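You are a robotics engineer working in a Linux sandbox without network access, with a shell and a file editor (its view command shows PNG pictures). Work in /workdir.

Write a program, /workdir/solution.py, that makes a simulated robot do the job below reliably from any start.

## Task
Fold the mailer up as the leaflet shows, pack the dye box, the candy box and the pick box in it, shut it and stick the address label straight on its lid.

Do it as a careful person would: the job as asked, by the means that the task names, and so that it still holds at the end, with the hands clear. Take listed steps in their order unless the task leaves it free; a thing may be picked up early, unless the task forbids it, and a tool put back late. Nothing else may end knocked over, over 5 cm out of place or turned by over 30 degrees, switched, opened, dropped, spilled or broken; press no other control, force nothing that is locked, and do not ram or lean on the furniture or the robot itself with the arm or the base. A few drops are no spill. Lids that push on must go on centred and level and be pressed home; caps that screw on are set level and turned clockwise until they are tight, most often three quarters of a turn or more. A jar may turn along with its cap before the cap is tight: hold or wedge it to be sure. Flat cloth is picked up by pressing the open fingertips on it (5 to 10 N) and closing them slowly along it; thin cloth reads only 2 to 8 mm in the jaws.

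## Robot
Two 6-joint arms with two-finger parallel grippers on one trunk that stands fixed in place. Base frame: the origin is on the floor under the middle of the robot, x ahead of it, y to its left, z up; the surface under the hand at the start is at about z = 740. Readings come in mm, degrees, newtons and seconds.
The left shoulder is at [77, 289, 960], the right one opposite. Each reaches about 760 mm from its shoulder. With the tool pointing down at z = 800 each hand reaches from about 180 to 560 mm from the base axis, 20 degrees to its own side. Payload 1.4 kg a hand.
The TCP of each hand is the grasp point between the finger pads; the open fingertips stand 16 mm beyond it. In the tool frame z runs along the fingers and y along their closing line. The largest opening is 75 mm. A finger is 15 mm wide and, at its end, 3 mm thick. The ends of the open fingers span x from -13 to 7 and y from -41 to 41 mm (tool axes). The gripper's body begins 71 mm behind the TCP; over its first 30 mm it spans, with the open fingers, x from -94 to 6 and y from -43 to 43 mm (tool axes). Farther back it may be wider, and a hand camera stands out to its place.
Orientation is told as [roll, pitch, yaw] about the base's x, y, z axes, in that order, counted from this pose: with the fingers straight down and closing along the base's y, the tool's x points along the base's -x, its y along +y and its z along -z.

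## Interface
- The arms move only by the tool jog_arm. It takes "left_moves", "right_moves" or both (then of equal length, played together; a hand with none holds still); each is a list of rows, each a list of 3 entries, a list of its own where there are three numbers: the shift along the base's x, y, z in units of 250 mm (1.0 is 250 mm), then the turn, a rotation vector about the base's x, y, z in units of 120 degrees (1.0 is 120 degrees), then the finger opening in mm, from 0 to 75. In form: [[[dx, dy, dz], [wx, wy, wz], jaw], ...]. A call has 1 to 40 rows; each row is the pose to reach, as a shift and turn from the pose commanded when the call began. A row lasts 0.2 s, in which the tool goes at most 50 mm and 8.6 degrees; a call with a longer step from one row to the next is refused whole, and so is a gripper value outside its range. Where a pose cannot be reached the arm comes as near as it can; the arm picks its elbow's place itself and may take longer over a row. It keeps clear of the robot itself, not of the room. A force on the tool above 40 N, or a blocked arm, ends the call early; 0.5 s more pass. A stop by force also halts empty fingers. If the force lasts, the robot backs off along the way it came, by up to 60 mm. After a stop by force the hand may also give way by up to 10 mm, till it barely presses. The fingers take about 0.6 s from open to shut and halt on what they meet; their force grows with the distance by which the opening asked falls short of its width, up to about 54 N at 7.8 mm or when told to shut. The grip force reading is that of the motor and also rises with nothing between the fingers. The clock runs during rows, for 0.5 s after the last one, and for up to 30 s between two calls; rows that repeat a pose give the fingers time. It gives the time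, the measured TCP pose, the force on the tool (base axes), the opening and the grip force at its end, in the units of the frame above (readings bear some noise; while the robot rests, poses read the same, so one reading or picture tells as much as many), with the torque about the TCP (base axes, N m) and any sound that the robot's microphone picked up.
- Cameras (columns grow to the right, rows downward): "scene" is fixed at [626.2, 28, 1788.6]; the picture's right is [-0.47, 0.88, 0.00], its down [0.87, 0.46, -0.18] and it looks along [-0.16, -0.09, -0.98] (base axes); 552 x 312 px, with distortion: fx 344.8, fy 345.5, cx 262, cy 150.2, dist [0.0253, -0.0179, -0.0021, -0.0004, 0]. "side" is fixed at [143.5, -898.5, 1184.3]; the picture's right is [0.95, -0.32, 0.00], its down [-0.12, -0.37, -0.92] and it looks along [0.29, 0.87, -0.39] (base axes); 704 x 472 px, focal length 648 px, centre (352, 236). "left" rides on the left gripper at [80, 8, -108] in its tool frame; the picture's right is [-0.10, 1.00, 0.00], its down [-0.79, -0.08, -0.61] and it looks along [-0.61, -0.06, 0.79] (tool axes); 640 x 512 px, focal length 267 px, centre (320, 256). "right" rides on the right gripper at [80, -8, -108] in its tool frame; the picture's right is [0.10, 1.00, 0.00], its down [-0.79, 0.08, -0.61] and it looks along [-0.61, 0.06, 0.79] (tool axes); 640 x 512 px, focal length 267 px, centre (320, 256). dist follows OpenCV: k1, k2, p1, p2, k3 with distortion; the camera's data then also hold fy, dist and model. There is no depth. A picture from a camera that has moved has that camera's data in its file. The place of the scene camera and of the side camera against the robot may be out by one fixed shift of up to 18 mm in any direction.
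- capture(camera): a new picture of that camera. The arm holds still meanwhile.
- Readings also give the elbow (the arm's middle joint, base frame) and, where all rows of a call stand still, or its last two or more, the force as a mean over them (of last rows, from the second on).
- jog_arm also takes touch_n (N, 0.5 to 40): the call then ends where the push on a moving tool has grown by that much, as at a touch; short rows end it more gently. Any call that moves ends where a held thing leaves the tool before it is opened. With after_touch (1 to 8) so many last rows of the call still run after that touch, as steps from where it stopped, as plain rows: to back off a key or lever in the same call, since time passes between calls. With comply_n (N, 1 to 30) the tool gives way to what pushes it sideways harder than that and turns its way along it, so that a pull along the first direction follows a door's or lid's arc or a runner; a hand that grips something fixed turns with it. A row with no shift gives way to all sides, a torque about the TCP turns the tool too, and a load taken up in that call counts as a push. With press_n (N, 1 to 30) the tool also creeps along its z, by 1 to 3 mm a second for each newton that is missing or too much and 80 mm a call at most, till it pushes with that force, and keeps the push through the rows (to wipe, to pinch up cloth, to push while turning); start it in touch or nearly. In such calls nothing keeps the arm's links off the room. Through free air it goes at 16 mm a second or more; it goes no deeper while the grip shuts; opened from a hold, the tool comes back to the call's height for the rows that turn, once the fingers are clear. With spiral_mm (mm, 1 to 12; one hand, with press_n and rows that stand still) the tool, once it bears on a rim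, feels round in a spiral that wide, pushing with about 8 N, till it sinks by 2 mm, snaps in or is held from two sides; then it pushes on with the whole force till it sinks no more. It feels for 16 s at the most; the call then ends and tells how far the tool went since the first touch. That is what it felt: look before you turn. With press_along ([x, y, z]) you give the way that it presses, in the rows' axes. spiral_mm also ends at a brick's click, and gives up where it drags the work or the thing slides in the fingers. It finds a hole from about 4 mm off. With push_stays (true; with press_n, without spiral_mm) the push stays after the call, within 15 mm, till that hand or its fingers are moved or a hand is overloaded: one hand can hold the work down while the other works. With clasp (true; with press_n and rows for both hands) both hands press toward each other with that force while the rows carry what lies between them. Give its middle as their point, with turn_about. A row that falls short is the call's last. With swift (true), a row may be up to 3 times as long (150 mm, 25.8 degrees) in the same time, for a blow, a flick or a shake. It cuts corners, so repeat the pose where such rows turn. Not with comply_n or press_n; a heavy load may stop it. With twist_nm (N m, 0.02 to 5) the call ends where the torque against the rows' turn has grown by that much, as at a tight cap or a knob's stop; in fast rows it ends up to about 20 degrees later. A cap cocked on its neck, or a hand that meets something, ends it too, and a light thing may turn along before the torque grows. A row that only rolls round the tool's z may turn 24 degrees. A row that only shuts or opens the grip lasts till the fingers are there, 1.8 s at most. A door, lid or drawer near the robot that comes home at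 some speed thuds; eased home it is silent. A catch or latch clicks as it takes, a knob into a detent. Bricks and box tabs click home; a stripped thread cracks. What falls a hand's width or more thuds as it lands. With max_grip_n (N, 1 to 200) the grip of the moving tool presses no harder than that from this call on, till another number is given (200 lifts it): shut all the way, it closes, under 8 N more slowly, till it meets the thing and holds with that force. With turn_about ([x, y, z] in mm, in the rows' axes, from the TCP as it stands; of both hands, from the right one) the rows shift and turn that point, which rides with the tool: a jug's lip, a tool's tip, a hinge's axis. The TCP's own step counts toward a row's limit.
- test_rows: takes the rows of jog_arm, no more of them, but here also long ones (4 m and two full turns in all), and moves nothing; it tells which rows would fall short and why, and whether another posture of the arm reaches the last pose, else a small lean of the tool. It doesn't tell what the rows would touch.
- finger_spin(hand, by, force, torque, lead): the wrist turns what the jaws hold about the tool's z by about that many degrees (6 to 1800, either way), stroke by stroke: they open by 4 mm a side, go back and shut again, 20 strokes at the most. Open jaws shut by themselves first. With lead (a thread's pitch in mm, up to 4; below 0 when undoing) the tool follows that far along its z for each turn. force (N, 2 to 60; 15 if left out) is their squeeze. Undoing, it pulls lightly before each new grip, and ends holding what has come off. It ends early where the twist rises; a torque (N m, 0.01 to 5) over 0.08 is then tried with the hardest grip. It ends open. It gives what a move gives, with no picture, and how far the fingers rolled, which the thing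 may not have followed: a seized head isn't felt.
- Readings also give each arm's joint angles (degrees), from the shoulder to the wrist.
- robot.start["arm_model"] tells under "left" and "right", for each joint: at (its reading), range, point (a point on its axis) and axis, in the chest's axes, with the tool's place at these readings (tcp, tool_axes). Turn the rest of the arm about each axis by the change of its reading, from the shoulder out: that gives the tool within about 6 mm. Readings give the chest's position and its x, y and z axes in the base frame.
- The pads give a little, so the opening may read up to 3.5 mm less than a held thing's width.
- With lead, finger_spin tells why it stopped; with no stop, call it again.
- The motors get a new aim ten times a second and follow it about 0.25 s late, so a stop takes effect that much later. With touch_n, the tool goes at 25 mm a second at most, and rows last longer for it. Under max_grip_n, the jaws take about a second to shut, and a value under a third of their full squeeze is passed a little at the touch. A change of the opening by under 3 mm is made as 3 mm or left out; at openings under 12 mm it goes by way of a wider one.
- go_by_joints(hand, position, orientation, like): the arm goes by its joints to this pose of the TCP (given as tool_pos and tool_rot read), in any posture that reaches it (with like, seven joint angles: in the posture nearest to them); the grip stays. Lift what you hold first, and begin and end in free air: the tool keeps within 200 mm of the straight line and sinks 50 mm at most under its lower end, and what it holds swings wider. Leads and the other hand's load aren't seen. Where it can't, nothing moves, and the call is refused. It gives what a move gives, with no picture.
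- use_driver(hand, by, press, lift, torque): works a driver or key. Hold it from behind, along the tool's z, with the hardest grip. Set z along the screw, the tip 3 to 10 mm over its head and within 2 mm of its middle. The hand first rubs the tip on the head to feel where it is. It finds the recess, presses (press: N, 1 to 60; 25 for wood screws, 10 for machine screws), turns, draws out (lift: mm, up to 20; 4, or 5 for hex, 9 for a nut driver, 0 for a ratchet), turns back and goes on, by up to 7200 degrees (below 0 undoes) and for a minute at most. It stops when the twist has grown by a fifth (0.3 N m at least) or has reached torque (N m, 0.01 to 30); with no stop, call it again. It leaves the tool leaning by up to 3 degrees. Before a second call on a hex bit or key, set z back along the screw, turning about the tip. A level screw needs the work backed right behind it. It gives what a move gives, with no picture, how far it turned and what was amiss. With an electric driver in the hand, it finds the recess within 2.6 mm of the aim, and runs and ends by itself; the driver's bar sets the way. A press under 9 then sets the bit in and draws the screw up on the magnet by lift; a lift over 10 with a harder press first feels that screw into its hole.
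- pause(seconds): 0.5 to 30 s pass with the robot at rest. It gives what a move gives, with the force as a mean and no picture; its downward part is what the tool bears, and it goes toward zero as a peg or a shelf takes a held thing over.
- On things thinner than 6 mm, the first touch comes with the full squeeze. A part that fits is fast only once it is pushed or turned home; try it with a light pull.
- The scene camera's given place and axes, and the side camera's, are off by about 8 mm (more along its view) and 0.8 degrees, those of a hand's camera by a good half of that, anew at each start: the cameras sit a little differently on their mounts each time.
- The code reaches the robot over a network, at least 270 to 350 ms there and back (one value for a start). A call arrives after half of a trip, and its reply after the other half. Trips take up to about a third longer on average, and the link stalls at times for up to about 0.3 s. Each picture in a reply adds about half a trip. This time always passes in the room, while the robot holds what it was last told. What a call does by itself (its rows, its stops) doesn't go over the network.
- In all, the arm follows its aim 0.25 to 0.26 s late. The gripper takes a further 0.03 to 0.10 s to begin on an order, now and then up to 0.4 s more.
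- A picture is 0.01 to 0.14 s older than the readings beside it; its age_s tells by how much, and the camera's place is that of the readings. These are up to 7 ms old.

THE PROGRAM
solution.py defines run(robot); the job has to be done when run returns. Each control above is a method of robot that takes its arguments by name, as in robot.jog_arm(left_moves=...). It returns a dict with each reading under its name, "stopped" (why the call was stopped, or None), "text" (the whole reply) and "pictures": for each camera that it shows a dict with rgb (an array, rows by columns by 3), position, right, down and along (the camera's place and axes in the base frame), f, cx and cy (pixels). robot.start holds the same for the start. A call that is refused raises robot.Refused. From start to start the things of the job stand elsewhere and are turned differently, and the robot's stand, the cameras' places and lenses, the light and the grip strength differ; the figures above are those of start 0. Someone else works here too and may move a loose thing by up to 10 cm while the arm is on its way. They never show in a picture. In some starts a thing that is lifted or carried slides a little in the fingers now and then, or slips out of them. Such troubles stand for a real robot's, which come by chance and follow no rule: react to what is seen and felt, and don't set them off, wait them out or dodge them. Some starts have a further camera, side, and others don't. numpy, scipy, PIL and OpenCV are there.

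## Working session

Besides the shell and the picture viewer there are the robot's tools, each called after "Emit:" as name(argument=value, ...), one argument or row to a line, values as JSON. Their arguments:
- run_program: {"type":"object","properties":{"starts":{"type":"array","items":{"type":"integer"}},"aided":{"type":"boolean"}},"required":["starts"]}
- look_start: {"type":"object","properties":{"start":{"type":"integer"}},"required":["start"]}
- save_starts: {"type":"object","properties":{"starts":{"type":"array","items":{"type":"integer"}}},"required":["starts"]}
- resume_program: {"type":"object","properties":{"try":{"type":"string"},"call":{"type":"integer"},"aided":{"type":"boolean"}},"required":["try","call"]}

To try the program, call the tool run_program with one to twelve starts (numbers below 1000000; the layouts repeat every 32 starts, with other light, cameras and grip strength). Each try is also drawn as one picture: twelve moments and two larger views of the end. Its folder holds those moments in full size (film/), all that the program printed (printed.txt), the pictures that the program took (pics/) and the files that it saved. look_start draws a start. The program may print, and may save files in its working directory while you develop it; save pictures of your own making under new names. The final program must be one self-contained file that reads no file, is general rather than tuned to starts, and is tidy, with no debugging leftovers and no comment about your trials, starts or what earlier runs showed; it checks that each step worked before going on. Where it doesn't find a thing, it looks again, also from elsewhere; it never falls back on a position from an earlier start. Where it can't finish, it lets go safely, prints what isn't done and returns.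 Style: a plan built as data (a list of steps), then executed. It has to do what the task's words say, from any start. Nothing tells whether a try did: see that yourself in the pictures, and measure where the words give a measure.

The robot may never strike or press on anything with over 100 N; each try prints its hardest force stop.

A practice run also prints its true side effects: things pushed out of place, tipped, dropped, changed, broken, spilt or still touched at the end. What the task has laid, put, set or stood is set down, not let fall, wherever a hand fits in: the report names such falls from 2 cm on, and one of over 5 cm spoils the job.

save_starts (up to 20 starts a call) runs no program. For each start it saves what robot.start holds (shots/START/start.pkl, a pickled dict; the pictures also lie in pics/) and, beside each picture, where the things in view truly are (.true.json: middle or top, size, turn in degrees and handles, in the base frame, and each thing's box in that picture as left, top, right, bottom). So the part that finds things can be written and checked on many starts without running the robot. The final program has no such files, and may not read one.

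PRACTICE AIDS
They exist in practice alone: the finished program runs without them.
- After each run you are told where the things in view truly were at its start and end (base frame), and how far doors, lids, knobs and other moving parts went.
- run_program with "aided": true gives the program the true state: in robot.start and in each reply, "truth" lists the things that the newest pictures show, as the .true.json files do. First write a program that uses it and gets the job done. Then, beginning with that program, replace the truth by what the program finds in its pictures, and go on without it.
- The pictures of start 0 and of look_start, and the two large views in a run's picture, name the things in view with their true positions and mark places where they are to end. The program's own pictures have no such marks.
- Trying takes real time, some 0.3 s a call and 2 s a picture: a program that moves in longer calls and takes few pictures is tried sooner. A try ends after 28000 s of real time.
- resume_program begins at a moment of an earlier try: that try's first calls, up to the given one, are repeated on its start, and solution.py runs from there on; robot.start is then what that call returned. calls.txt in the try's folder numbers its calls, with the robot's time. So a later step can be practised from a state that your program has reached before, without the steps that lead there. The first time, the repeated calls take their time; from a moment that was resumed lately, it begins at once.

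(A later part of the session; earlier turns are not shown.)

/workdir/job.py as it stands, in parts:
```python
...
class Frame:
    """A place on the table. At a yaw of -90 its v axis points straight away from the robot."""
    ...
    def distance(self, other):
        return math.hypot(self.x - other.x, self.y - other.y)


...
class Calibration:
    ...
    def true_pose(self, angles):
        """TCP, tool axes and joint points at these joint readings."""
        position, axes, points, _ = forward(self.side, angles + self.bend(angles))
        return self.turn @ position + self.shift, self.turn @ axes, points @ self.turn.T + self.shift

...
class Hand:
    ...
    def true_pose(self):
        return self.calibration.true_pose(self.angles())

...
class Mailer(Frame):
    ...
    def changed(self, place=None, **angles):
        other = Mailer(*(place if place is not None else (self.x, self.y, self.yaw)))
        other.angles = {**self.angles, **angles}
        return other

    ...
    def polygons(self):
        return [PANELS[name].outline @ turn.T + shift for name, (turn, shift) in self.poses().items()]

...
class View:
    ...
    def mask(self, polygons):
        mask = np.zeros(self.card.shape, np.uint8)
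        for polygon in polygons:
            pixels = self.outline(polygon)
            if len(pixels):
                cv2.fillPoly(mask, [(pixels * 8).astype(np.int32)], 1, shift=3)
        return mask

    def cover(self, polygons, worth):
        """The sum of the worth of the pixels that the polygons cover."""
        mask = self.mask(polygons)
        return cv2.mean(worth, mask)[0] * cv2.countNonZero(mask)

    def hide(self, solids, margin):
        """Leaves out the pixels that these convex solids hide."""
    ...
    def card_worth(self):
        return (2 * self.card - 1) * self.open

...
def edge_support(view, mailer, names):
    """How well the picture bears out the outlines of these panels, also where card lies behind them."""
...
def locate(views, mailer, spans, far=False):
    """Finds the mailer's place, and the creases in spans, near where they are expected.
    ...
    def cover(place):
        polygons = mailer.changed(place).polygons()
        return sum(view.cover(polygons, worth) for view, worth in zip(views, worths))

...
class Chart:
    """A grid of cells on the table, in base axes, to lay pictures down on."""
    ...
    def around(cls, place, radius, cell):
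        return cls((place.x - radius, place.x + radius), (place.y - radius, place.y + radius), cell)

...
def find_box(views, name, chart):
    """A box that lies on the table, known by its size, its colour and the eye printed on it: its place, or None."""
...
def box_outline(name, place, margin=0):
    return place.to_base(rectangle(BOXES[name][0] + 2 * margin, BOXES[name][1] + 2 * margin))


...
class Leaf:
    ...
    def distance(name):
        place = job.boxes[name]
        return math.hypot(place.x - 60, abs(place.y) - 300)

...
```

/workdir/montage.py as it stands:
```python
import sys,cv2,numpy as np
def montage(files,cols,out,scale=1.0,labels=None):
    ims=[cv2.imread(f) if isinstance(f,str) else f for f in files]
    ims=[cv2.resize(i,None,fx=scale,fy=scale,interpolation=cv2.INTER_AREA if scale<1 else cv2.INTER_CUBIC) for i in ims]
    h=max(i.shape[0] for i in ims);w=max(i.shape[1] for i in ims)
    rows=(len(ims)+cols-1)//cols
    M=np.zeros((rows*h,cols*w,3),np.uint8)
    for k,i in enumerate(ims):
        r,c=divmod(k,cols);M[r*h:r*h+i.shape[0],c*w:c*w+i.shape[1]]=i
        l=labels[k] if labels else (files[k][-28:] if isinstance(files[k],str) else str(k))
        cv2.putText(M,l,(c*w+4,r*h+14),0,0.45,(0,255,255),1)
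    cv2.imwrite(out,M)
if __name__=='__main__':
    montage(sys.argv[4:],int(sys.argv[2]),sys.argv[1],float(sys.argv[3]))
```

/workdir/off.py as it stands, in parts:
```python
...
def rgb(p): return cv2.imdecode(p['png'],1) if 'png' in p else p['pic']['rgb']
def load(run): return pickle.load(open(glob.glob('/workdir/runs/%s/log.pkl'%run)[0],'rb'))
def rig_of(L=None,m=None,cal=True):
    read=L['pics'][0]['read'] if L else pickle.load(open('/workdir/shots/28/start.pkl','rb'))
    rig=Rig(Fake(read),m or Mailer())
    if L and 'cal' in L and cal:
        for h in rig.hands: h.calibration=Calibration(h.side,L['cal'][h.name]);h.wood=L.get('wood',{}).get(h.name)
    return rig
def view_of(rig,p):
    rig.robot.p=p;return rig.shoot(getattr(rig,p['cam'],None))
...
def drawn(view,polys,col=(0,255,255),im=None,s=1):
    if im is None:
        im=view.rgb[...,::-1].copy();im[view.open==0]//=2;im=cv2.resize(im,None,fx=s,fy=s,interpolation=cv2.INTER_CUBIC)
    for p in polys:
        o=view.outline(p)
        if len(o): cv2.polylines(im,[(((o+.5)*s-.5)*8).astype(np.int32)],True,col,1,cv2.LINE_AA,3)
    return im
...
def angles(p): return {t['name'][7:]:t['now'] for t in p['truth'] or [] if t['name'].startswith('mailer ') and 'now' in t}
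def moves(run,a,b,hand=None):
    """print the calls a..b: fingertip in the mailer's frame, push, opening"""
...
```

View /workdir/v/a.png

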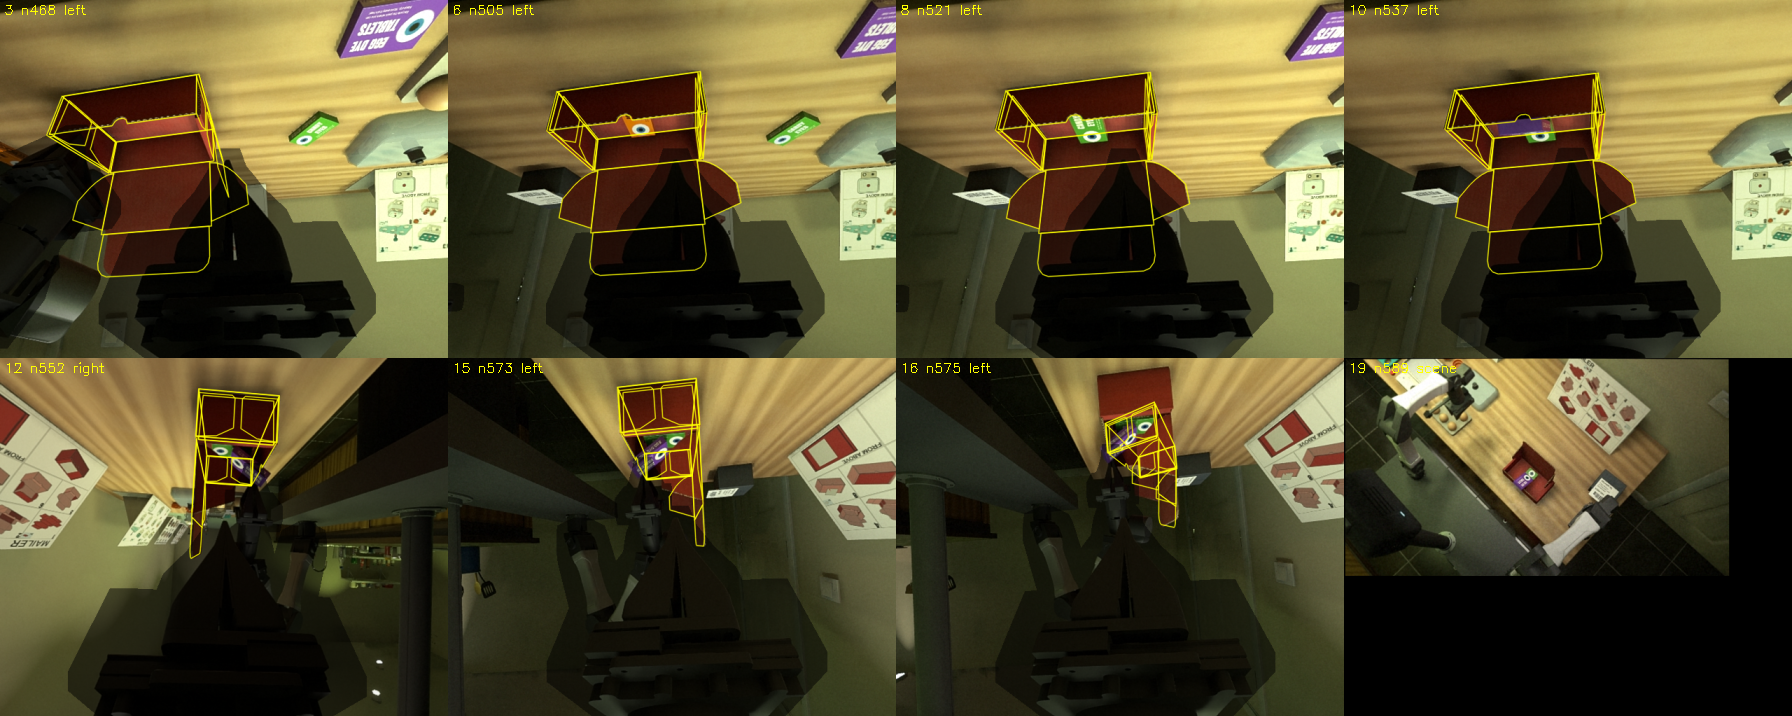

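```bash
cd /workdir; python3 -c "
from off import *
L=load('120_start18');rig=rig_of(L);ims=[]
for i,name,tr,n in ((5,'pick box',None,496),(7,'candy box',None,512),(9,'dye box',None,528)):
    p=L['pics'][i];v=view_of(rig,p);t=[t for t in p['truth'] if t['name']==name][0];tr=Frame(*t['centre'][:2],t['yaw'])
    v.hide(p['mailer'].polygons(),2)
    pl=find_box([v],name,Chart.around(tr,130,2.5));print(name,tr,pl)
    rig.last=[m for m in L['moves'] if m['n']==n][0]['read'];h=getattr(rig,p['cam']);pos,ax,_=h.true_pose();print('  tip',pos+16*ax[:,2],'z',ax[:,2].round(2).tolist())
    ims.append(drawn(v,[box_outline(name,pl)+(0,0,16)]))
montage(ims,3,'v/a.png',.9,['5','7','9'])
"
```

```text
pick box Frame(x=455.0, y=-374.0, yaw=178.0) Frame(x=np.float64(452.5), y=np.float64(-376.5), yaw=np.int64(0))
  tip [ 442.7 -377.4  747.4] z [0.45, -0.0, -0.89]
candy box Frame(x=482.0, y=262.0, yaw=150.0) Frame(x=np.float64(482.0), y=np.float64(254.5), yaw=np.int64(330))
  tip [474.1 259.8 746.4] z [0.39, -0.22, -0.9]
dye box Frame(x=302.0, y=287.0, yaw=-90.0) Frame(x=np.float64(302.0), y=np.float64(282.0), yaw=np.int64(270))
  tip [304.7 273.  747. ] z [-0.02, 0.45, -0.89]
```

View /workdir/v/a.png

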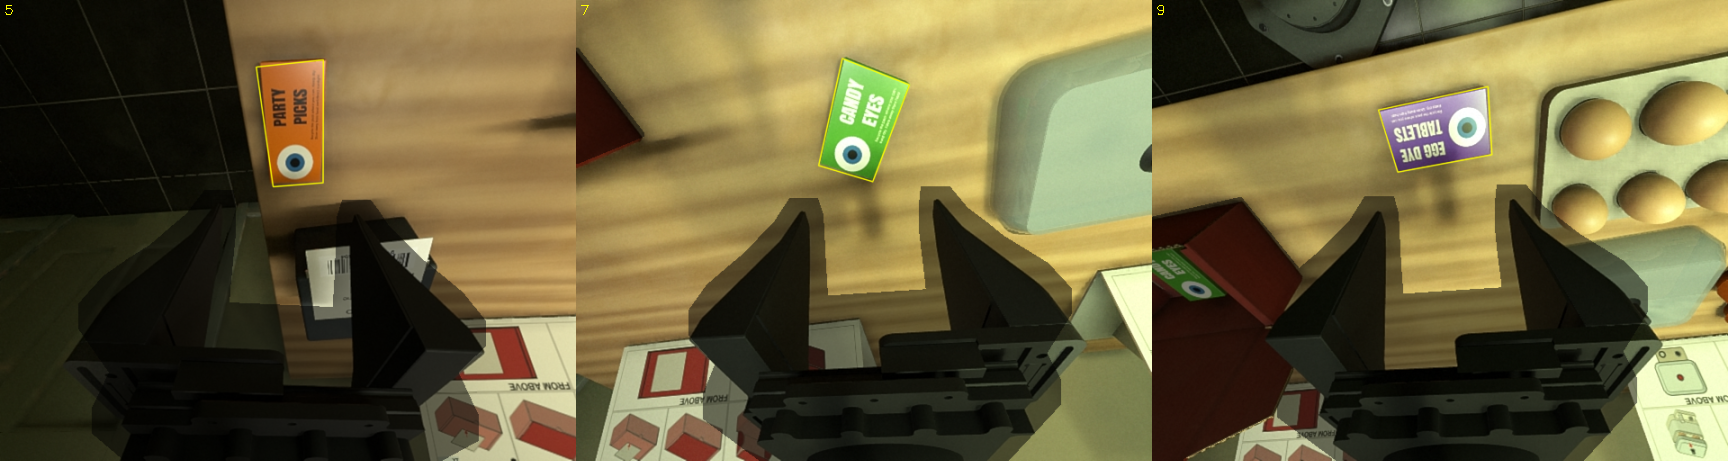

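```bash
cd /workdir; ls runs/120_start18/film runs/120_start18; python3 -c "
from off import *
L=load('120_start18');rig=rig_of(L);ms=L['moves'];h=rig.left
for k,m in enumerate(ms):
    if 525<=m['n']<=535:
        rig.last=m['read'];pos,ax,_=h.true_pose();print(m['n'],m['read']['time'],pos+16*ax[:,2],ax[:,2].round(2).tolist(),ax[:,1].round(2).tolist(),m['read']['left_joint angles'],m['read']['left_gripper_force'],m['read']['left_ft_torque'],[k for k in m['read'] if k[:5] not in('left_','right','chest')])
"
```

```text
runs/120_start18:
calls.txt
film
film.png
log.pkl
pics
printed.txt
solution.py

runs/120_start18/film:
00_830s.png
01_875s.png
02_921s.png
03_921s.png
04_971s.png
05_1023s.png
06_1081s.png
07_1140s.png
08_1198s.png
09_1198s.png
10_1216s.png
11_1217s.png
525 1080.7 [303.2 269.1 827.2] [-0.0, 0.44, -0.9] [-1.0, 0.0, 0.0] [16.2, 7.5, 0.0, 129.2, 51.6, 116.5, 107.6] 0.0 [-0.09, 0.03, -0.03] ['stopped', 'time', "left joints allow a turn about the tool's z of"]
526 1082.6 [300.4 269.7 766.9] [-0.02, 0.45, -0.89] [-1.0, -0.03, 0.01] [16.7, 17.7, 0.0, 134.6, 37.6, 116.8, 110.0] 0.1 [-0.02, 0.11, 0.02] ['stopped', 'time', "left joints allow a turn about the tool's z of"]
527 1084.2 [304.  271.8 746.8] [-0.02, 0.45, -0.89] [-1.0, -0.04, 0.0] [15.9, 22.0, 0.0, 135.2, 32.3, 116.9, 109.9] 0.0 [-0.06, 0.05, 0.04] ['stopped', 'time', "left joints allow a turn about the tool's z of"]
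528 1087.7 [304.7 273.  747. ] [-0.02, 0.45, -0.89] [-1.0, -0.04, 0.0] [15.6, 22.1, 0.0, 135.1, 32.2, 116.9, 109.8] 16.2 [0.03, -0.05, 0.03] ['stopped', 'time', "left joints allow a turn about the tool's z of"]
529 1089.9 [305.5 270.6 845.1] [-0.01, 0.44, -0.9] [-1.0, -0.03, -0.01] [16.1, 5.7, 0.0, 126.7, 56.3, 117.0, 109.7] 16.0 [-0.01, -0.04, 0.01] ['stopped', 'time', "left joints allow a turn about the tool's z of"]
530 1095.9 [377.8 -41.3 848.2] [0.45, 0.0, -0.89] [-0.02, 1.0, -0.01] [51.2, 35.0, 0.0, 85.0, 41.9, 111.6, 49.4] 16.2 [-0.07, -0.02, -0.05] ['stopped', 'time', "left joints allow a turn about the tool's z of"]
531 1098.1 [387.3 -35.6 793.7] [0.45, 0.02, -0.89] [-0.03, 1.0, 0.01] [50.3, 40.7, 0.0, 88.7, 33.1, 112.2, 48.9] 12.8 [0.02, 0.04, -0.01] ['stopped', 'time', "left joints allow a turn about the tool's z of"]
532 1100.0 [386.8 -35.3 783.6] [0.45, 0.03, -0.89] [-0.03, 1.0, 0.02] [50.4, 42.0, 0.0, 88.9, 32.0, 112.5, 48.9] 11.1 [0.18, 0.09, -0.03] ['stopped', 'time', "left joints allow a turn about the tool's z of"]
533 1102.6 [388.6 -34.7 785.2] [0.46, 0.03, -0.89] [-0.03, 1.0, 0.02] [50.4, 41.9, 0.0, 88.9, 32.0, 112.9, 48.8] 0.0 [0.04, -0.02, 0.0] ['stopped', 'time', "left joints allow a turn about the tool's z of"]
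534 1104.3 [373.7 -41.6 839.5] [0.46, 0.01, -0.89] [-0.02, 1.0, 0.0] [51.9, 35.7, 0.0, 86.0, 41.0, 112.4, 50.1] 0.1 [0.0, -0.06, -0.03] ['stopped', 'time', "left joints allow a turn about the tool's z of"]
535 1107.7 [333.6 338.7 937.4] [0.01, 0.01, -1.0] [-0.03, 1.0, 0.01] [-6.8, 10.4, 0.0, 98.9, 70.3, 92.8, -5.4] 0.1 [0.05, -0.01, 0.06] ['stopped', 'time', "left joints allow a turn about the tool's z of"]
```

```bash
cd /workdir; python3 -c "
from off import *
moves('120_start18',416,426,'right')
moves('120_start18',538,556)
L=load('120_start18')
ims=[np.clip(rgb(L['pics'][i])[...,::-1].astype(float)**.6*11,0,255).astype(np.uint8) for i in (12,15,20)]
montage(ims,3,'v/a.png',.9,['12','15','20'])
"; sed -n 104,192p src/d_view.py
```

```text
416 853 roll:1709  r tip [184.8 -20.   42.2] jaw 0.0 push [-6.  2. -5.] F [-0. -1.  2.]  
417 855 roll:1710  r tip [123.9 -14.9  72.8] jaw 59.9 push [-1.  2. -0.] F [ 2. -1.  0.]  
418 857 roll:1711  r tip [109.6 -17.   70.1] jaw 55.7 push [-4.  2.  0.] F [-1. -7. -1.]  
419 860 roll:1711  r tip [ 88.  -16.9  34.4] jaw 37.0 push [ 6. -3. -1.] F [-1. -1.  1.]  
420 862 roll:1713  r tip [ 91.  -15.7  27.3] jaw 25.2 push [ 5. -2. -2.] F [-2. -1.  5.]  
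421 863 roll:1713  r tip [ 94.9 -14.5  29.1] jaw 16.5 push [ 4. -5.  6.] F [-2. -1. -0.]  
422 866 roll:1715  r tip [ 96.9 -16.   32.8] jaw 9.1 push [ 2. -3.  3.] F [-2. -1. -1.]  
423 868 roll:1719  r tip [ 97.1 -17.4  28.7] jaw 9.2 push [ 2. -3. -2.] F [-1. -2.  4.]  
424 870 roll:1719  r tip [ 97.3 -18.8  27. ] jaw 9.2 push [  2.  -2. -15.] F [-2. -2. 19.]  
425 871 roll:1719  r tip [ 98.4 -20.   23.1] jaw 9.4 push [  1.  -1. -21.] F [-3. -2. 26.] click, click 
426 873 grip:405  r tip [104.9 -31.6  15. ] jaw 36.4 push [-0. -1. -5.] F [-0. -1.  2.]  
538 1115 travel:402  l tip [111.4 -56.4 118.4] jaw 34.0 push [ 1. -3.  1.] F [-2.  1. -0.]  
539 1116 take_wall:1748  l tip [ 88.  -62.3  82.6] jaw 34.0 push [-1.  1. -3.] F [0. 0. 1.]  
540 1118 take_wall:1749  l tip [ 69.  -61.7  46.6] jaw 34.0 push [-3.  2. -7.] F [-1.  1.  1.]  
541 1120 pinch:458  l tip [ 69.  -60.2  46.8] jaw 2.5 push [-3.  2. -7.] F [-2.  2.  2.]  
542 1121 take_wall:1751  l tip [ 69.2 -60.9  45.7] jaw 2.5 push [ -2.   1. -12.] F [-0.  1. 12.]  
543 1125 travel:402  r tip [231.8  20.2 208.4] jaw 0.0 push [-1. -1.  1.] F [-4.  2. -1.]  
545 1127 travel:402  r tip [178.6  75.4 134.5] jaw 0.0 push [-2. -0.  2.] F [-4.  2.  0.]  
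546 1129 fold_wing:2056  r tip [130.2  75.9 134.1] jaw 0.0 push [ 1. -1.  2.] F [ 5. -2. -1.]  
547 1133 fold_wing:2057  r tip [ 93.5  45.9 136.4] jaw 51.9 push [-2. -0.  2.] F [ 4. -4. -2.]  
548 1137 fold_wing:2058  r tip [ 56.   52.3 138.8] jaw 14.8 push [-5.  1. -1.] F [-3. -2. -1.]  
549 1140 fold_wing:2059  r tip [126.7  37.3 142.4] jaw 72.5 push [-4.  4. -3.] F [-3.  2.  2.]  
550 1142 nudge:408  r tip [126.   41.4 198.5] jaw 72.5 push [ 3. -2.  2.] F [ 1.  0. -1.]  
551 1144 travel:402  r tip [227.8  20.8 209.9] jaw 0.0 push [ 2. -0.  2.] F [ 0. -0. -2.]  
553 1148 travel:402  r tip [299.5 -72.  199.8] jaw 0.0 push [ 1. -2.  0.] F [-4.  0. -2.]  
554 1151 grip:405  l tip [ 69.8 -56.9  46.8] jaw 29.5 push [ -2.   1. -14.] F [0. 0. 0.] r tip [299.9 -73.9 200.3] jaw 0.0 push [ 0. -1. -1.] F [-4. -1. -1.]  
555 1152 nudge:408  l tip [101.  -57.2  90.2] jaw 29.5 push [ 5. -3.  8.] F [-1. -0. -2.]  
556 1156 travel:402  l tip [377.4 -47.3 199.8] jaw 29.5 push [ 0. -3. -0.] F [-3.  0. -1.]  
def fit(views, mailer, spread, place_spread=None, creases=(), names=tuple(PANELS), reaches=(8, 4, 2.5)):
    """Fits the cameras, the mailer's place and some of its creases to the card's edges in the pictures.

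    spread and place_spread tell how far the cameras and the place may be off. Returns the views,
    the mailer, the information matrix and how many edge points fit.
    """
    sigma = np.concatenate([np.tile(spread, len(views)), place_spread or (1e-3,) * 3, [4.0] * len(creases)])
    change, first = np.zeros(len(sigma)), 6 * len(views)

    def state(change):
        angles = {name: mailer.angles[name] + step for name, step in zip(creases, change[first + 3:])}
        model = mailer.changed(vec(mailer.x, mailer.y, mailer.yaw) + change[first:first + 3], **angles)
        return [view.moved(change[6 * i:6 * i + 6]) for i, view in enumerate(views)], model

    def misfit(change):
        moved, model = state(change)
        poses, errors = model.poses(), []
        for view, (groups, flat, found, normals) in zip(moved, matches):
            placed = np.zeros_like(flat)
            for name, rows in groups.items():
                placed[rows] = flat[rows] @ poses[name][0].T + poses[name][1]
            errors.append(((view.project(placed) - found) * normals).sum(axis=1))
        return np.concatenate(errors)

    for reach in reaches:
        moved, model = state(change)
        matches = [view.find_rim(model, names, reach) for view in moved]
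        matches = [({name: panels == name for name in set(panels)}, *rest) for panels, *rest in matches]
        errors, scale = misfit(change), max(0.7, reach / 4)
        slopes = np.array([(misfit(change + step) - errors) / 0.01 for step in np.eye(len(change)) * 0.01]).T
        for _ in range(4):
            weights = 0.25 / (scale ** 2 + errors ** 2)
            information = slopes.T @ (slopes * weights[:, None])
            change -= np.linalg.solve(information + np.diag(sigma ** -2), slopes.T @ (weights * errors) + change / sigma ** 2)
            errors = misfit(change)
    return *state(change), information, (int((np.abs(errors) < 1.5).sum()), sum(view.sought for view in moved))


def edge_support(view, mailer, names):
    """How well the picture bears out the outlines of these panels, also where card lies behind them."""
    _, _, placed, out = mailer.rim(view.position, names)
    seen = (mailer.first_hit(view.position, placed + out * 1.5) > 0.98) & ((placed - view.position) @ view.axes[:, 2] > 40)
    pixels = view.project(placed[seen])
    normals = view.project(placed[seen] + out[seen]) - pixels
    size = np.linalg.norm(normals, axis=1, keepdims=True)
    normals /= size
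    across = sample(view.shade, pixels[:, None] + normals[:, None] * vec(-3, -1, 1, 3)[:, None])
    along = sample(view.shade, pixels[:, None] + normals[:, None, ::-1] * vec((2, -2), (-2, 2)))
    step = np.abs(across[:, 2] - across[:, 1]) + np.abs(across[:, 3] - across[:, 0]) / 3 - np.abs(along[:, 0] - along[:, 1]) / 3
    step = np.maximum(step, 0) ** 2
    return float(((step / (step + 0.05) - 0.35) * sample(view.open, pixels) * size[:, 0] * 5).sum())


def scan_crease(views, mailer, name, low, high):
    """The angle of one crease that the pictures bear out best, with a slight lean to the one expected."""
    names, worths = with_children([name]), [view.card_worth() for view in views]

    def score(angle):
        model = mailer.changed(**{name: angle})
        polygons = model.polygons()
        support = sum(edge_support(view, model, names) + view.cover(polygons, worth) / 25 for view, worth in zip(views, worths))
        return support - 0.1 * abs(angle - mailer.angles[name])

    best = max(np.arange(low, high + 1, 2.5), key=score)
    return max(best + np.arange(-1.5, 1.6, 0.75), key=score)


def locate(views, mailer, spans, far=False):
    """Finds the mailer's place, and the creases in spans, near where they are expected.

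    Returns the mailer as seen and the share of its expected outline that the pictures show.
    """
    worths = [view.card_worth() for view in views]

    def cover(place):
        polygons = mailer.changed(place).polygons()
        return sum(view.cover(polygons, worth) for view, worth in zip(views, worths))

    place = vec(mailer.x, mailer.y, mailer.yaw)
    if far:
        place = max(place + corners(range(-120, 121, 30), range(-120, 121, 30), range(-45, 46, 15)), key=cover)
    model = mailer.changed(climb(cover, place, (8, 8, 4))[0])
    spread, still = (1, 1, 1, 0.15, 0.15, 0.15), [name for name in PANELS if name not in with_children(spans)]
    moved, model, _, _ = fit(views, model, spread, (10, 10, 4), names=still)
    for name, span in spans.items():
        model.angles[name] = scan_crease(moved, model, name, *span)
    _, model, _, (found, sought) = fit(views, model, spread, (5, 5, 2), tuple(spans), reaches=(4, 2.5))
    return model, found / max(sought, 40)
```

View /workdir/v/a.png

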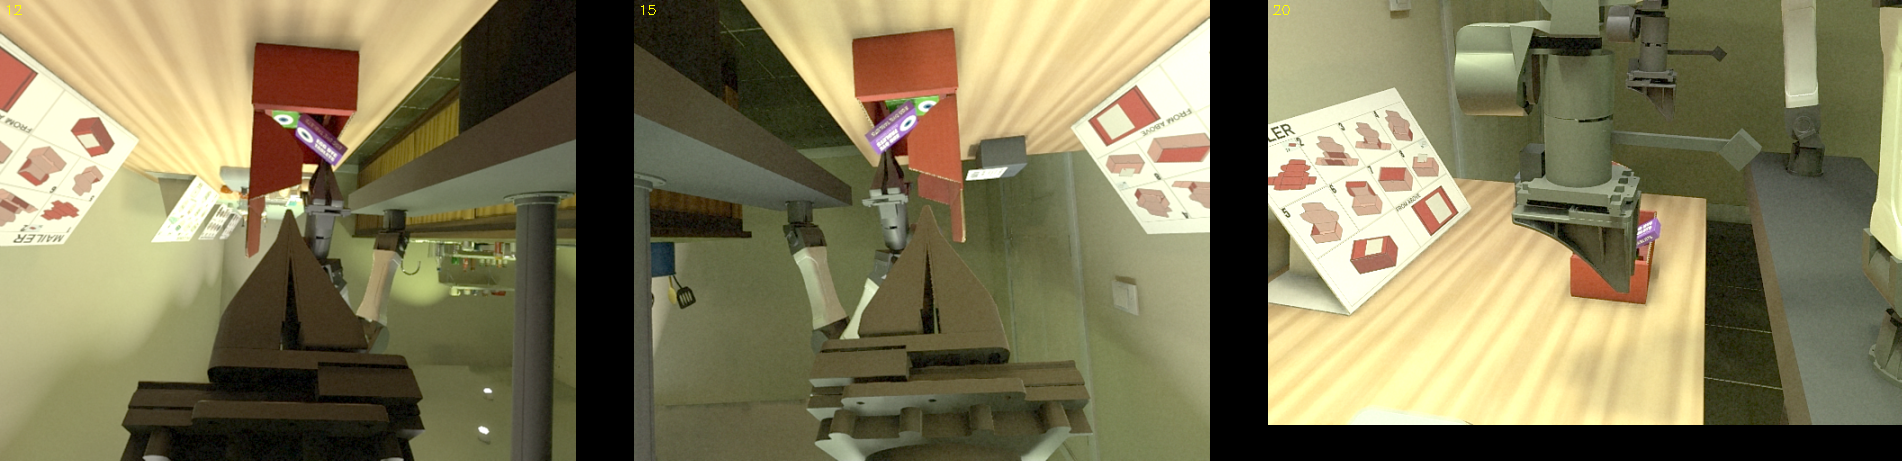

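```bash
cd /workdir; python3 -c "
from off import *
L=load('120_start18');rig=rig_of(L);ims=[]
for i,name in ((12,'right lid wing'),(15,'left lid wing')):
    p=L['pics'][i];v=view_of(rig,p);l=[l for l in L['looks'] if l['pic']==i][0];m=l['seen'];w=v.card_worth()
    print([(a,round(edge_support(v,m.changed(**{name:a}),[name])),round(v.cover(m.changed(**{name:a}).polygons(),w)/25)) for a in range(0,111,11)])
    v.rgb=np.clip(v.rgb.astype(float)**.6*11,0,255).astype(np.uint8)
    im=drawn(v,m.changed(**{name:88}).polygons(),s=3);ims.append(im[60:900,600:1300])
    ims.append(cv2.resize(cv2.cvtColor((v.card*255).astype(np.uint8),cv2.COLOR_GRAY2BGR),None,fx=3,fy=3)[60:900,600:1300])
montage(ims,4,'v/a.png',.7,['12','','15',''])
"
```

```text
[(0, 39, 379), (11, 124, 413), (22, 9, 413), (33, 20, 420), (44, 21, 431), (55, 25, 440), (66, 44, 445), (77, 75, 448), (88, 102, 450), (99, 88, 451), (110, 85, 450)]
[(0, 20, -43), (11, 99, -17), (22, 3, -17), (33, 14, -17), (44, 19, -18), (55, 27, -21), (66, 40, -23), (77, 75, -24), (88, 93, -24), (99, 79, -24), (110, 44, -24)]
```

View /workdir/v/a.png

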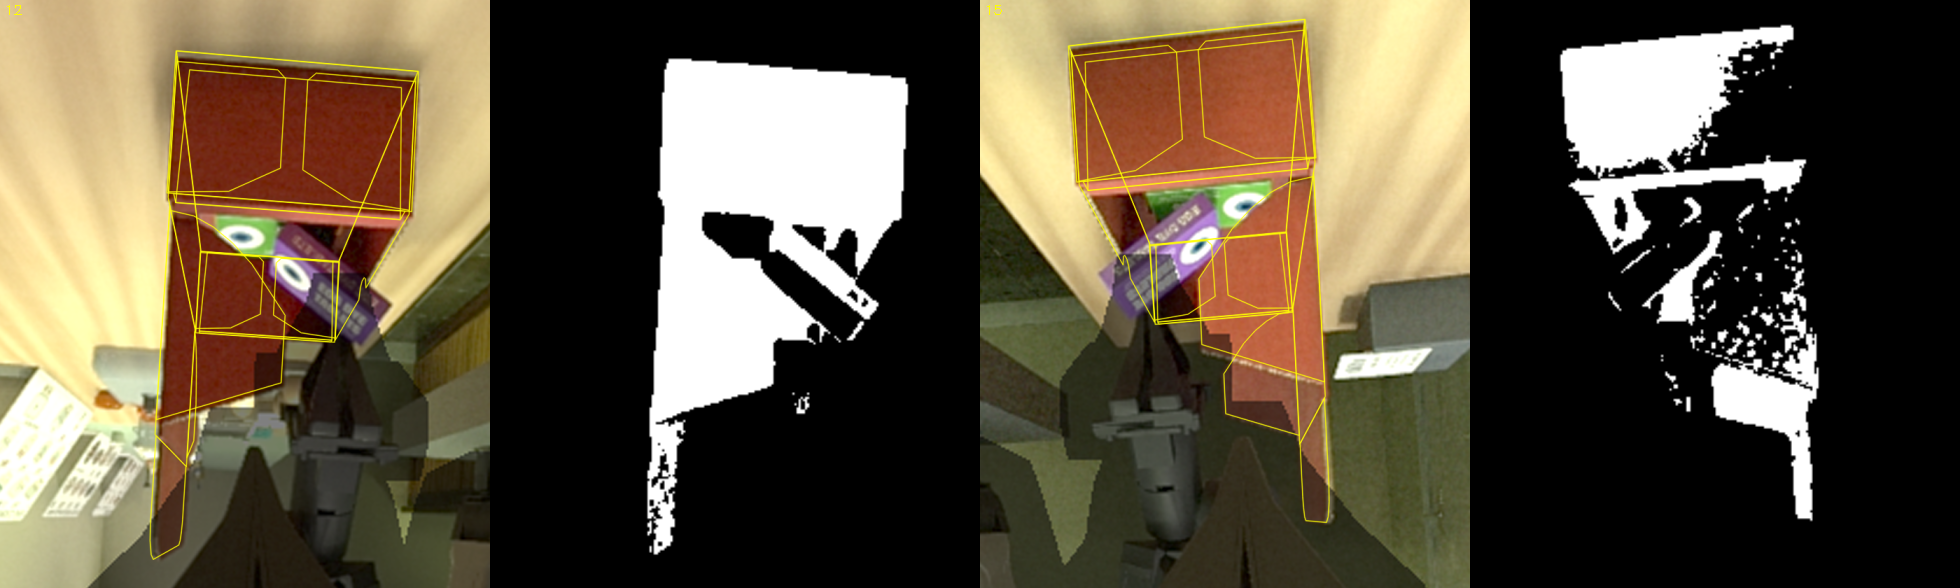

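```bash
cd /workdir; cat > reg.py <<'E'
"""regression of the logged looks (development only)"""
from off import *
def one(run):
    L=load(run);rig=rig_of(L);out=[];last=None
    for l in L['looks']:
        if l['pic']==last: continue
        last=l['pic'];p=L['pics'][l['pic']];tr=angles(p)
        seen,share=locate([view_of(rig,p)],l['prior'],l['spans'])
        out.append((run,l['pic'],share,l['share'],[(n,seen.angles[n],tr.get(n,np.nan)) for n in l['spans']],seen.distance(l['seen'])))
    return out
if __name__=='__main__':
    from multiprocessing import Pool
    R=sum(Pool(2).map(one,sys.argv[1:]),[])
    e=np.array([a-t for r in R for _,a,t in r[4]]);e=e[~np.isnan(e)]
    print(len(R),'looks; rms %.1f, >5: %d of %d'%(np.sqrt((e**2).mean()),(abs(e)>5).sum(),len(e)),'share',np.percentile([r[2] for r in R],(0,5,25,50)).round(2).tolist())
    for r in R:
        if r[2]<.5 or r[5]>3 or any(abs(a-t)>5 for _,a,t in r[4]): print(r[0],r[1],'%.2f (%.2f) d%.1f'%(r[2],r[3],r[5]),' '.join('%s %.0f/%.0f'%x for x in r[4]))
E
python3 -c "
from off import *
for r in sorted(glob.glob('runs/11[0-4]_*/log.pkl')):
    L=pickle.load(open(r,'rb'));print(r,{k:(None if v is None else v.round(2).tolist()) for k,v in L.get('wood',{}).items()})
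L=load('120_start18');rig=rig_of(L);v=view_of(rig,L['pics'][15])
print(np.percentile(v.red[120:170,320:350],(5,50,95)).round(2).tolist(),np.percentile(v.blue[120:170,320:350],(5,50,95)).round(2).tolist(),np.percentile(v.red[10:100,380:460],(5,50,95,99.9)).round(2).tolist(),np.percentile(v.blue[10:100,380:460],(5,50,95,99.9)).round(2).tolist())
"; time python3 reg.py 114_start28 114_start7 114_start18 114_start25 120_start18
```

```text
runs/110_start25/log.pkl {'left': [0.20999999344348907, -0.5400000214576721, 138.1300048828125], 'right': [0.1599999964237213, -0.5299999713897705, 142.85000610351562]}
runs/111_start28/log.pkl {'left': [0.2199999988079071, -0.5299999713897705, 136.75999450683594], 'right': [0.18000000715255737, -0.5099999904632568, 160.02000427246094]}
runs/112_start18/log.pkl {'left': [0.18000000715255737, -0.550000011920929, 123.37000274658203], 'right': [0.18000000715255737, -0.5400000214576721, 162.1999969482422]}
runs/112_start25/log.pkl {'left': [0.20999999344348907, -0.5400000214576721, 138.30999755859375], 'right': [0.1599999964237213, -0.5299999713897705, 143.55999755859375]}
runs/112_start28/log.pkl {'left': [0.2199999988079071, -0.5299999713897705, 136.19000244140625], 'right': [0.18000000715255737, -0.5099999904632568, 159.2100067138672]}
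runs/112_start7/log.pkl {'left': [0.20000000298023224, -0.6000000238418579, 123.91000366210938], 'right': [0.14000000059604645, -0.5899999737739563, 139.3000030517578]}
runs/113_start10/log.pkl {'left': [0.20000000298023224, -0.6000000238418579, 124.5], 'right': [0.20000000298023224, -0.6000000238418579, 118.36000061035156]}
runs/113_start18/log.pkl {'left': [0.18000000715255737, -0.550000011920929, 123.55000305175781], 'right': [0.1899999976158142, -0.5400000214576721, 161.82000732421875]}
runs/113_start25/log.pkl {'left': [0.20999999344348907, -0.5400000214576721, 138.1699981689453], 'right': [0.1599999964237213, -0.5299999713897705, 143.47000122070312]}
runs/113_start26/log.pkl {'left': [0.1899999976158142, -0.5799999833106995, 111.30999755859375], 'right': [0.17000000178813934, -0.5600000023841858, 131.13999938964844]}
runs/113_start28/log.pkl {'left': [0.2199999988079071, -0.5299999713897705, 137.00999450683594], 'right': [0.18000000715255737, -0.5, 159.66000366210938]}
runs/113_start29/log.pkl {'left': [0.15000000596046448, -0.550000011920929, 163.55999755859375], 'right': [0.10999999940395355, -0.5400000214576721, 169.42999267578125]}
runs/113_start31/log.pkl {'left': [0.15000000596046448, -0.5899999737739563, 136.41000366210938], 'right': [0.15000000596046448, -0.6000000238418579, 151.58999633789062]}
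runs/113_start7/log.pkl {'left': [0.20000000298023224, -0.6000000238418579, 124.19999694824219], 'right': [0.14000000059604645, -0.5899999737739563, 139.13999938964844]}
runs/114_start18/log.pkl {'left': [0.18000000715255737, -0.550000011920929, 124.16000366210938], 'right': [0.18000000715255737, -0.5400000214576721, 162.3300018310547]}
runs/114_start25/log.pkl {'left': [0.20999999344348907, -0.5400000214576721, 137.5800018310547], 'right': [0.1599999964237213, -0.5299999713897705, 143.60000610351562]}
runs/114_start28/log.pkl {'left': [0.2199999988079071, -0.5299999713897705, 136.41000366210938], 'right': [0.18000000715255737, -0.5099999904632568, 159.14999389648438]}
runs/114_start7/log.pkl {'left': [0.20000000298023224, -0.6000000238418579, 123.7300033569336], 'right': [0.15000000596046448, -0.5899999737739563, 138.33999633789062]}
[0.93, 1.07, 1.1] [-0.73, -0.66, -0.59] [0.13, 0.16, 0.2, 0.23] [-0.58, -0.55, -0.51, -0.48]
187 looks; rms 12.7, >5: 23 of 197 share [0.06, 0.45, 0.75, 0.89]
114_start28 61 0.62 (0.62) d0.0 back wall 0/0 right back ear 95/88
114_start28 62 0.42 (0.42) d0.0 back wall 36/39 left back ear 91/nan
114_start28 65 0.51 (0.51) d0.0 right outer wall 64/nan right wall top 70/64 right inner wall 40/nan
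114_start28 66 0.51 (0.51) d0.0 right outer wall 58/nan right wall top 32/nan right inner wall -1/58
114_start28 68 0.49 (0.49) d0.0 
114_start28 69 0.56 (0.56) d0.0 right outer wall 52/nan right wall top 29/30 right inner wall 70/65
114_start28 70 0.64 (0.64) d0.0 right outer wall 54/nan right wall top 39/30 right inner wall 55/65
114_start7 68 0.59 (0.59) d0.0 back wall 20/20 left back ear 94/87
114_start7 73 0.57 (0.57) d0.0 right outer wall 49/nan right wall top 55/nan right inner wall 51/76
114_start7 74 0.49 (0.49) d0.0 right outer wall 51/nan right wall top 70/nan right inner wall 40/76
114_start7 76 0.44 (0.44) d0.0 
114_start7 77 0.06 (0.06) d0.0 right outer wall 60/52 right wall top 16/32 right inner wall 6/72
114_start7 78 0.20 (0.14) d33.5 right outer wall 61/nan right wall top 4/32 right inner wall 39/72
114_start18 68 0.58 (0.58) d0.0 right outer wall 51/nan right wall top 45/nan right inner wall 70/76
114_start18 69 0.61 (0.61) d0.0 right outer wall 50/nan right wall top 43/nan right inner wall 63/76
114_start18 71 0.41 (0.41) d0.0 
114_start18 72 0.10 (0.10) d0.0 right outer wall 78/43 right wall top 16/69 right inner wall -1/24
114_start18 73 0.25 (0.12) d25.0 right outer wall 56/43 right wall top 31/69 right inner wall 27/24
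120_start18 3 0.38 (0.38) d0.0 left outer wall 80/nan left wall top -0/79 left inner wall 5/nan
120_start18 4 0.46 (0.46) d0.0 
120_start18 12 0.53 (0.53) d0.0 lid -0/-0 right lid wing 8/88
120_start18 15 0.36 (0.36) d0.0 lid 1/-0 left lid wing 11/nan
120_start18 16 0.15 (0.23) d26.7 lid 2/-0 left lid wing 86/nan
real	0m19.146s
user	0m34.561s
sys	0m0.537s
```

```bash
cd /workdir; cat > t.py <<'E'
from off import *
C=[];O=[];W=[]
for run in ['114_start28','114_start7','114_start25','120_start18','113_start10','113_start29','113_start31','113_start26']:
    L=load(run);rig=rig_of(L);seen={l['pic']:l['seen'] for l in L['looks'] if l['share']>.35}
    for i,p in enumerate(L['pics']):
        if p['cam'] not in('left','right') or (i not in seen and i>25): continue
        v=view_of(rig,p)
        if i in seen:
            m=cv2.erode(v.mask(seen[i].polygons()),np.ones((9,9)))*v.open>0
            px=np.c_[v.red[m],v.blue[m],v.light[m]];C.append(px[np.random.choice(len(px),min(len(px),300))])
        for t in p['truth'] or []:
            if t['name']=='pick box' and t['centre'][2]<750:
                m=cv2.erode(v.mask([box_outline('pick box',Frame(*t['centre'][:2],t['yaw']))+(0,0,16)]),np.ones((5,5)))*v.open>0
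                if m.sum()>100: px=np.c_[v.red[m],v.blue[m],v.light[m]];O.append(px[np.random.choice(len(px),200)])
C,O=np.vstack(C),np.vstack(O)
im=np.full((700,800,3),255,np.uint8)
for P,col in ((C,(0,0,200)),(O,(0,150,255))):
    for r,b,l in P: cv2.circle(im,(int(r*300+150),int(-b*200+100)),0,col if l>32 else (200,0,0) if P is C else (0,200,0),-1)
for r in (0,.53,1): cv2.line(im,(int(r*300+150),0),(int(r*300+150),700),(0,0,0))
for b in (0,-.6,-1): cv2.line(im,(0,int(-b*200+100)),(800,int(-b*200+100)),(0,0,0))
cv2.imwrite('v/a.png',im)
E
python3 t.py
```

```text
(no output)
```

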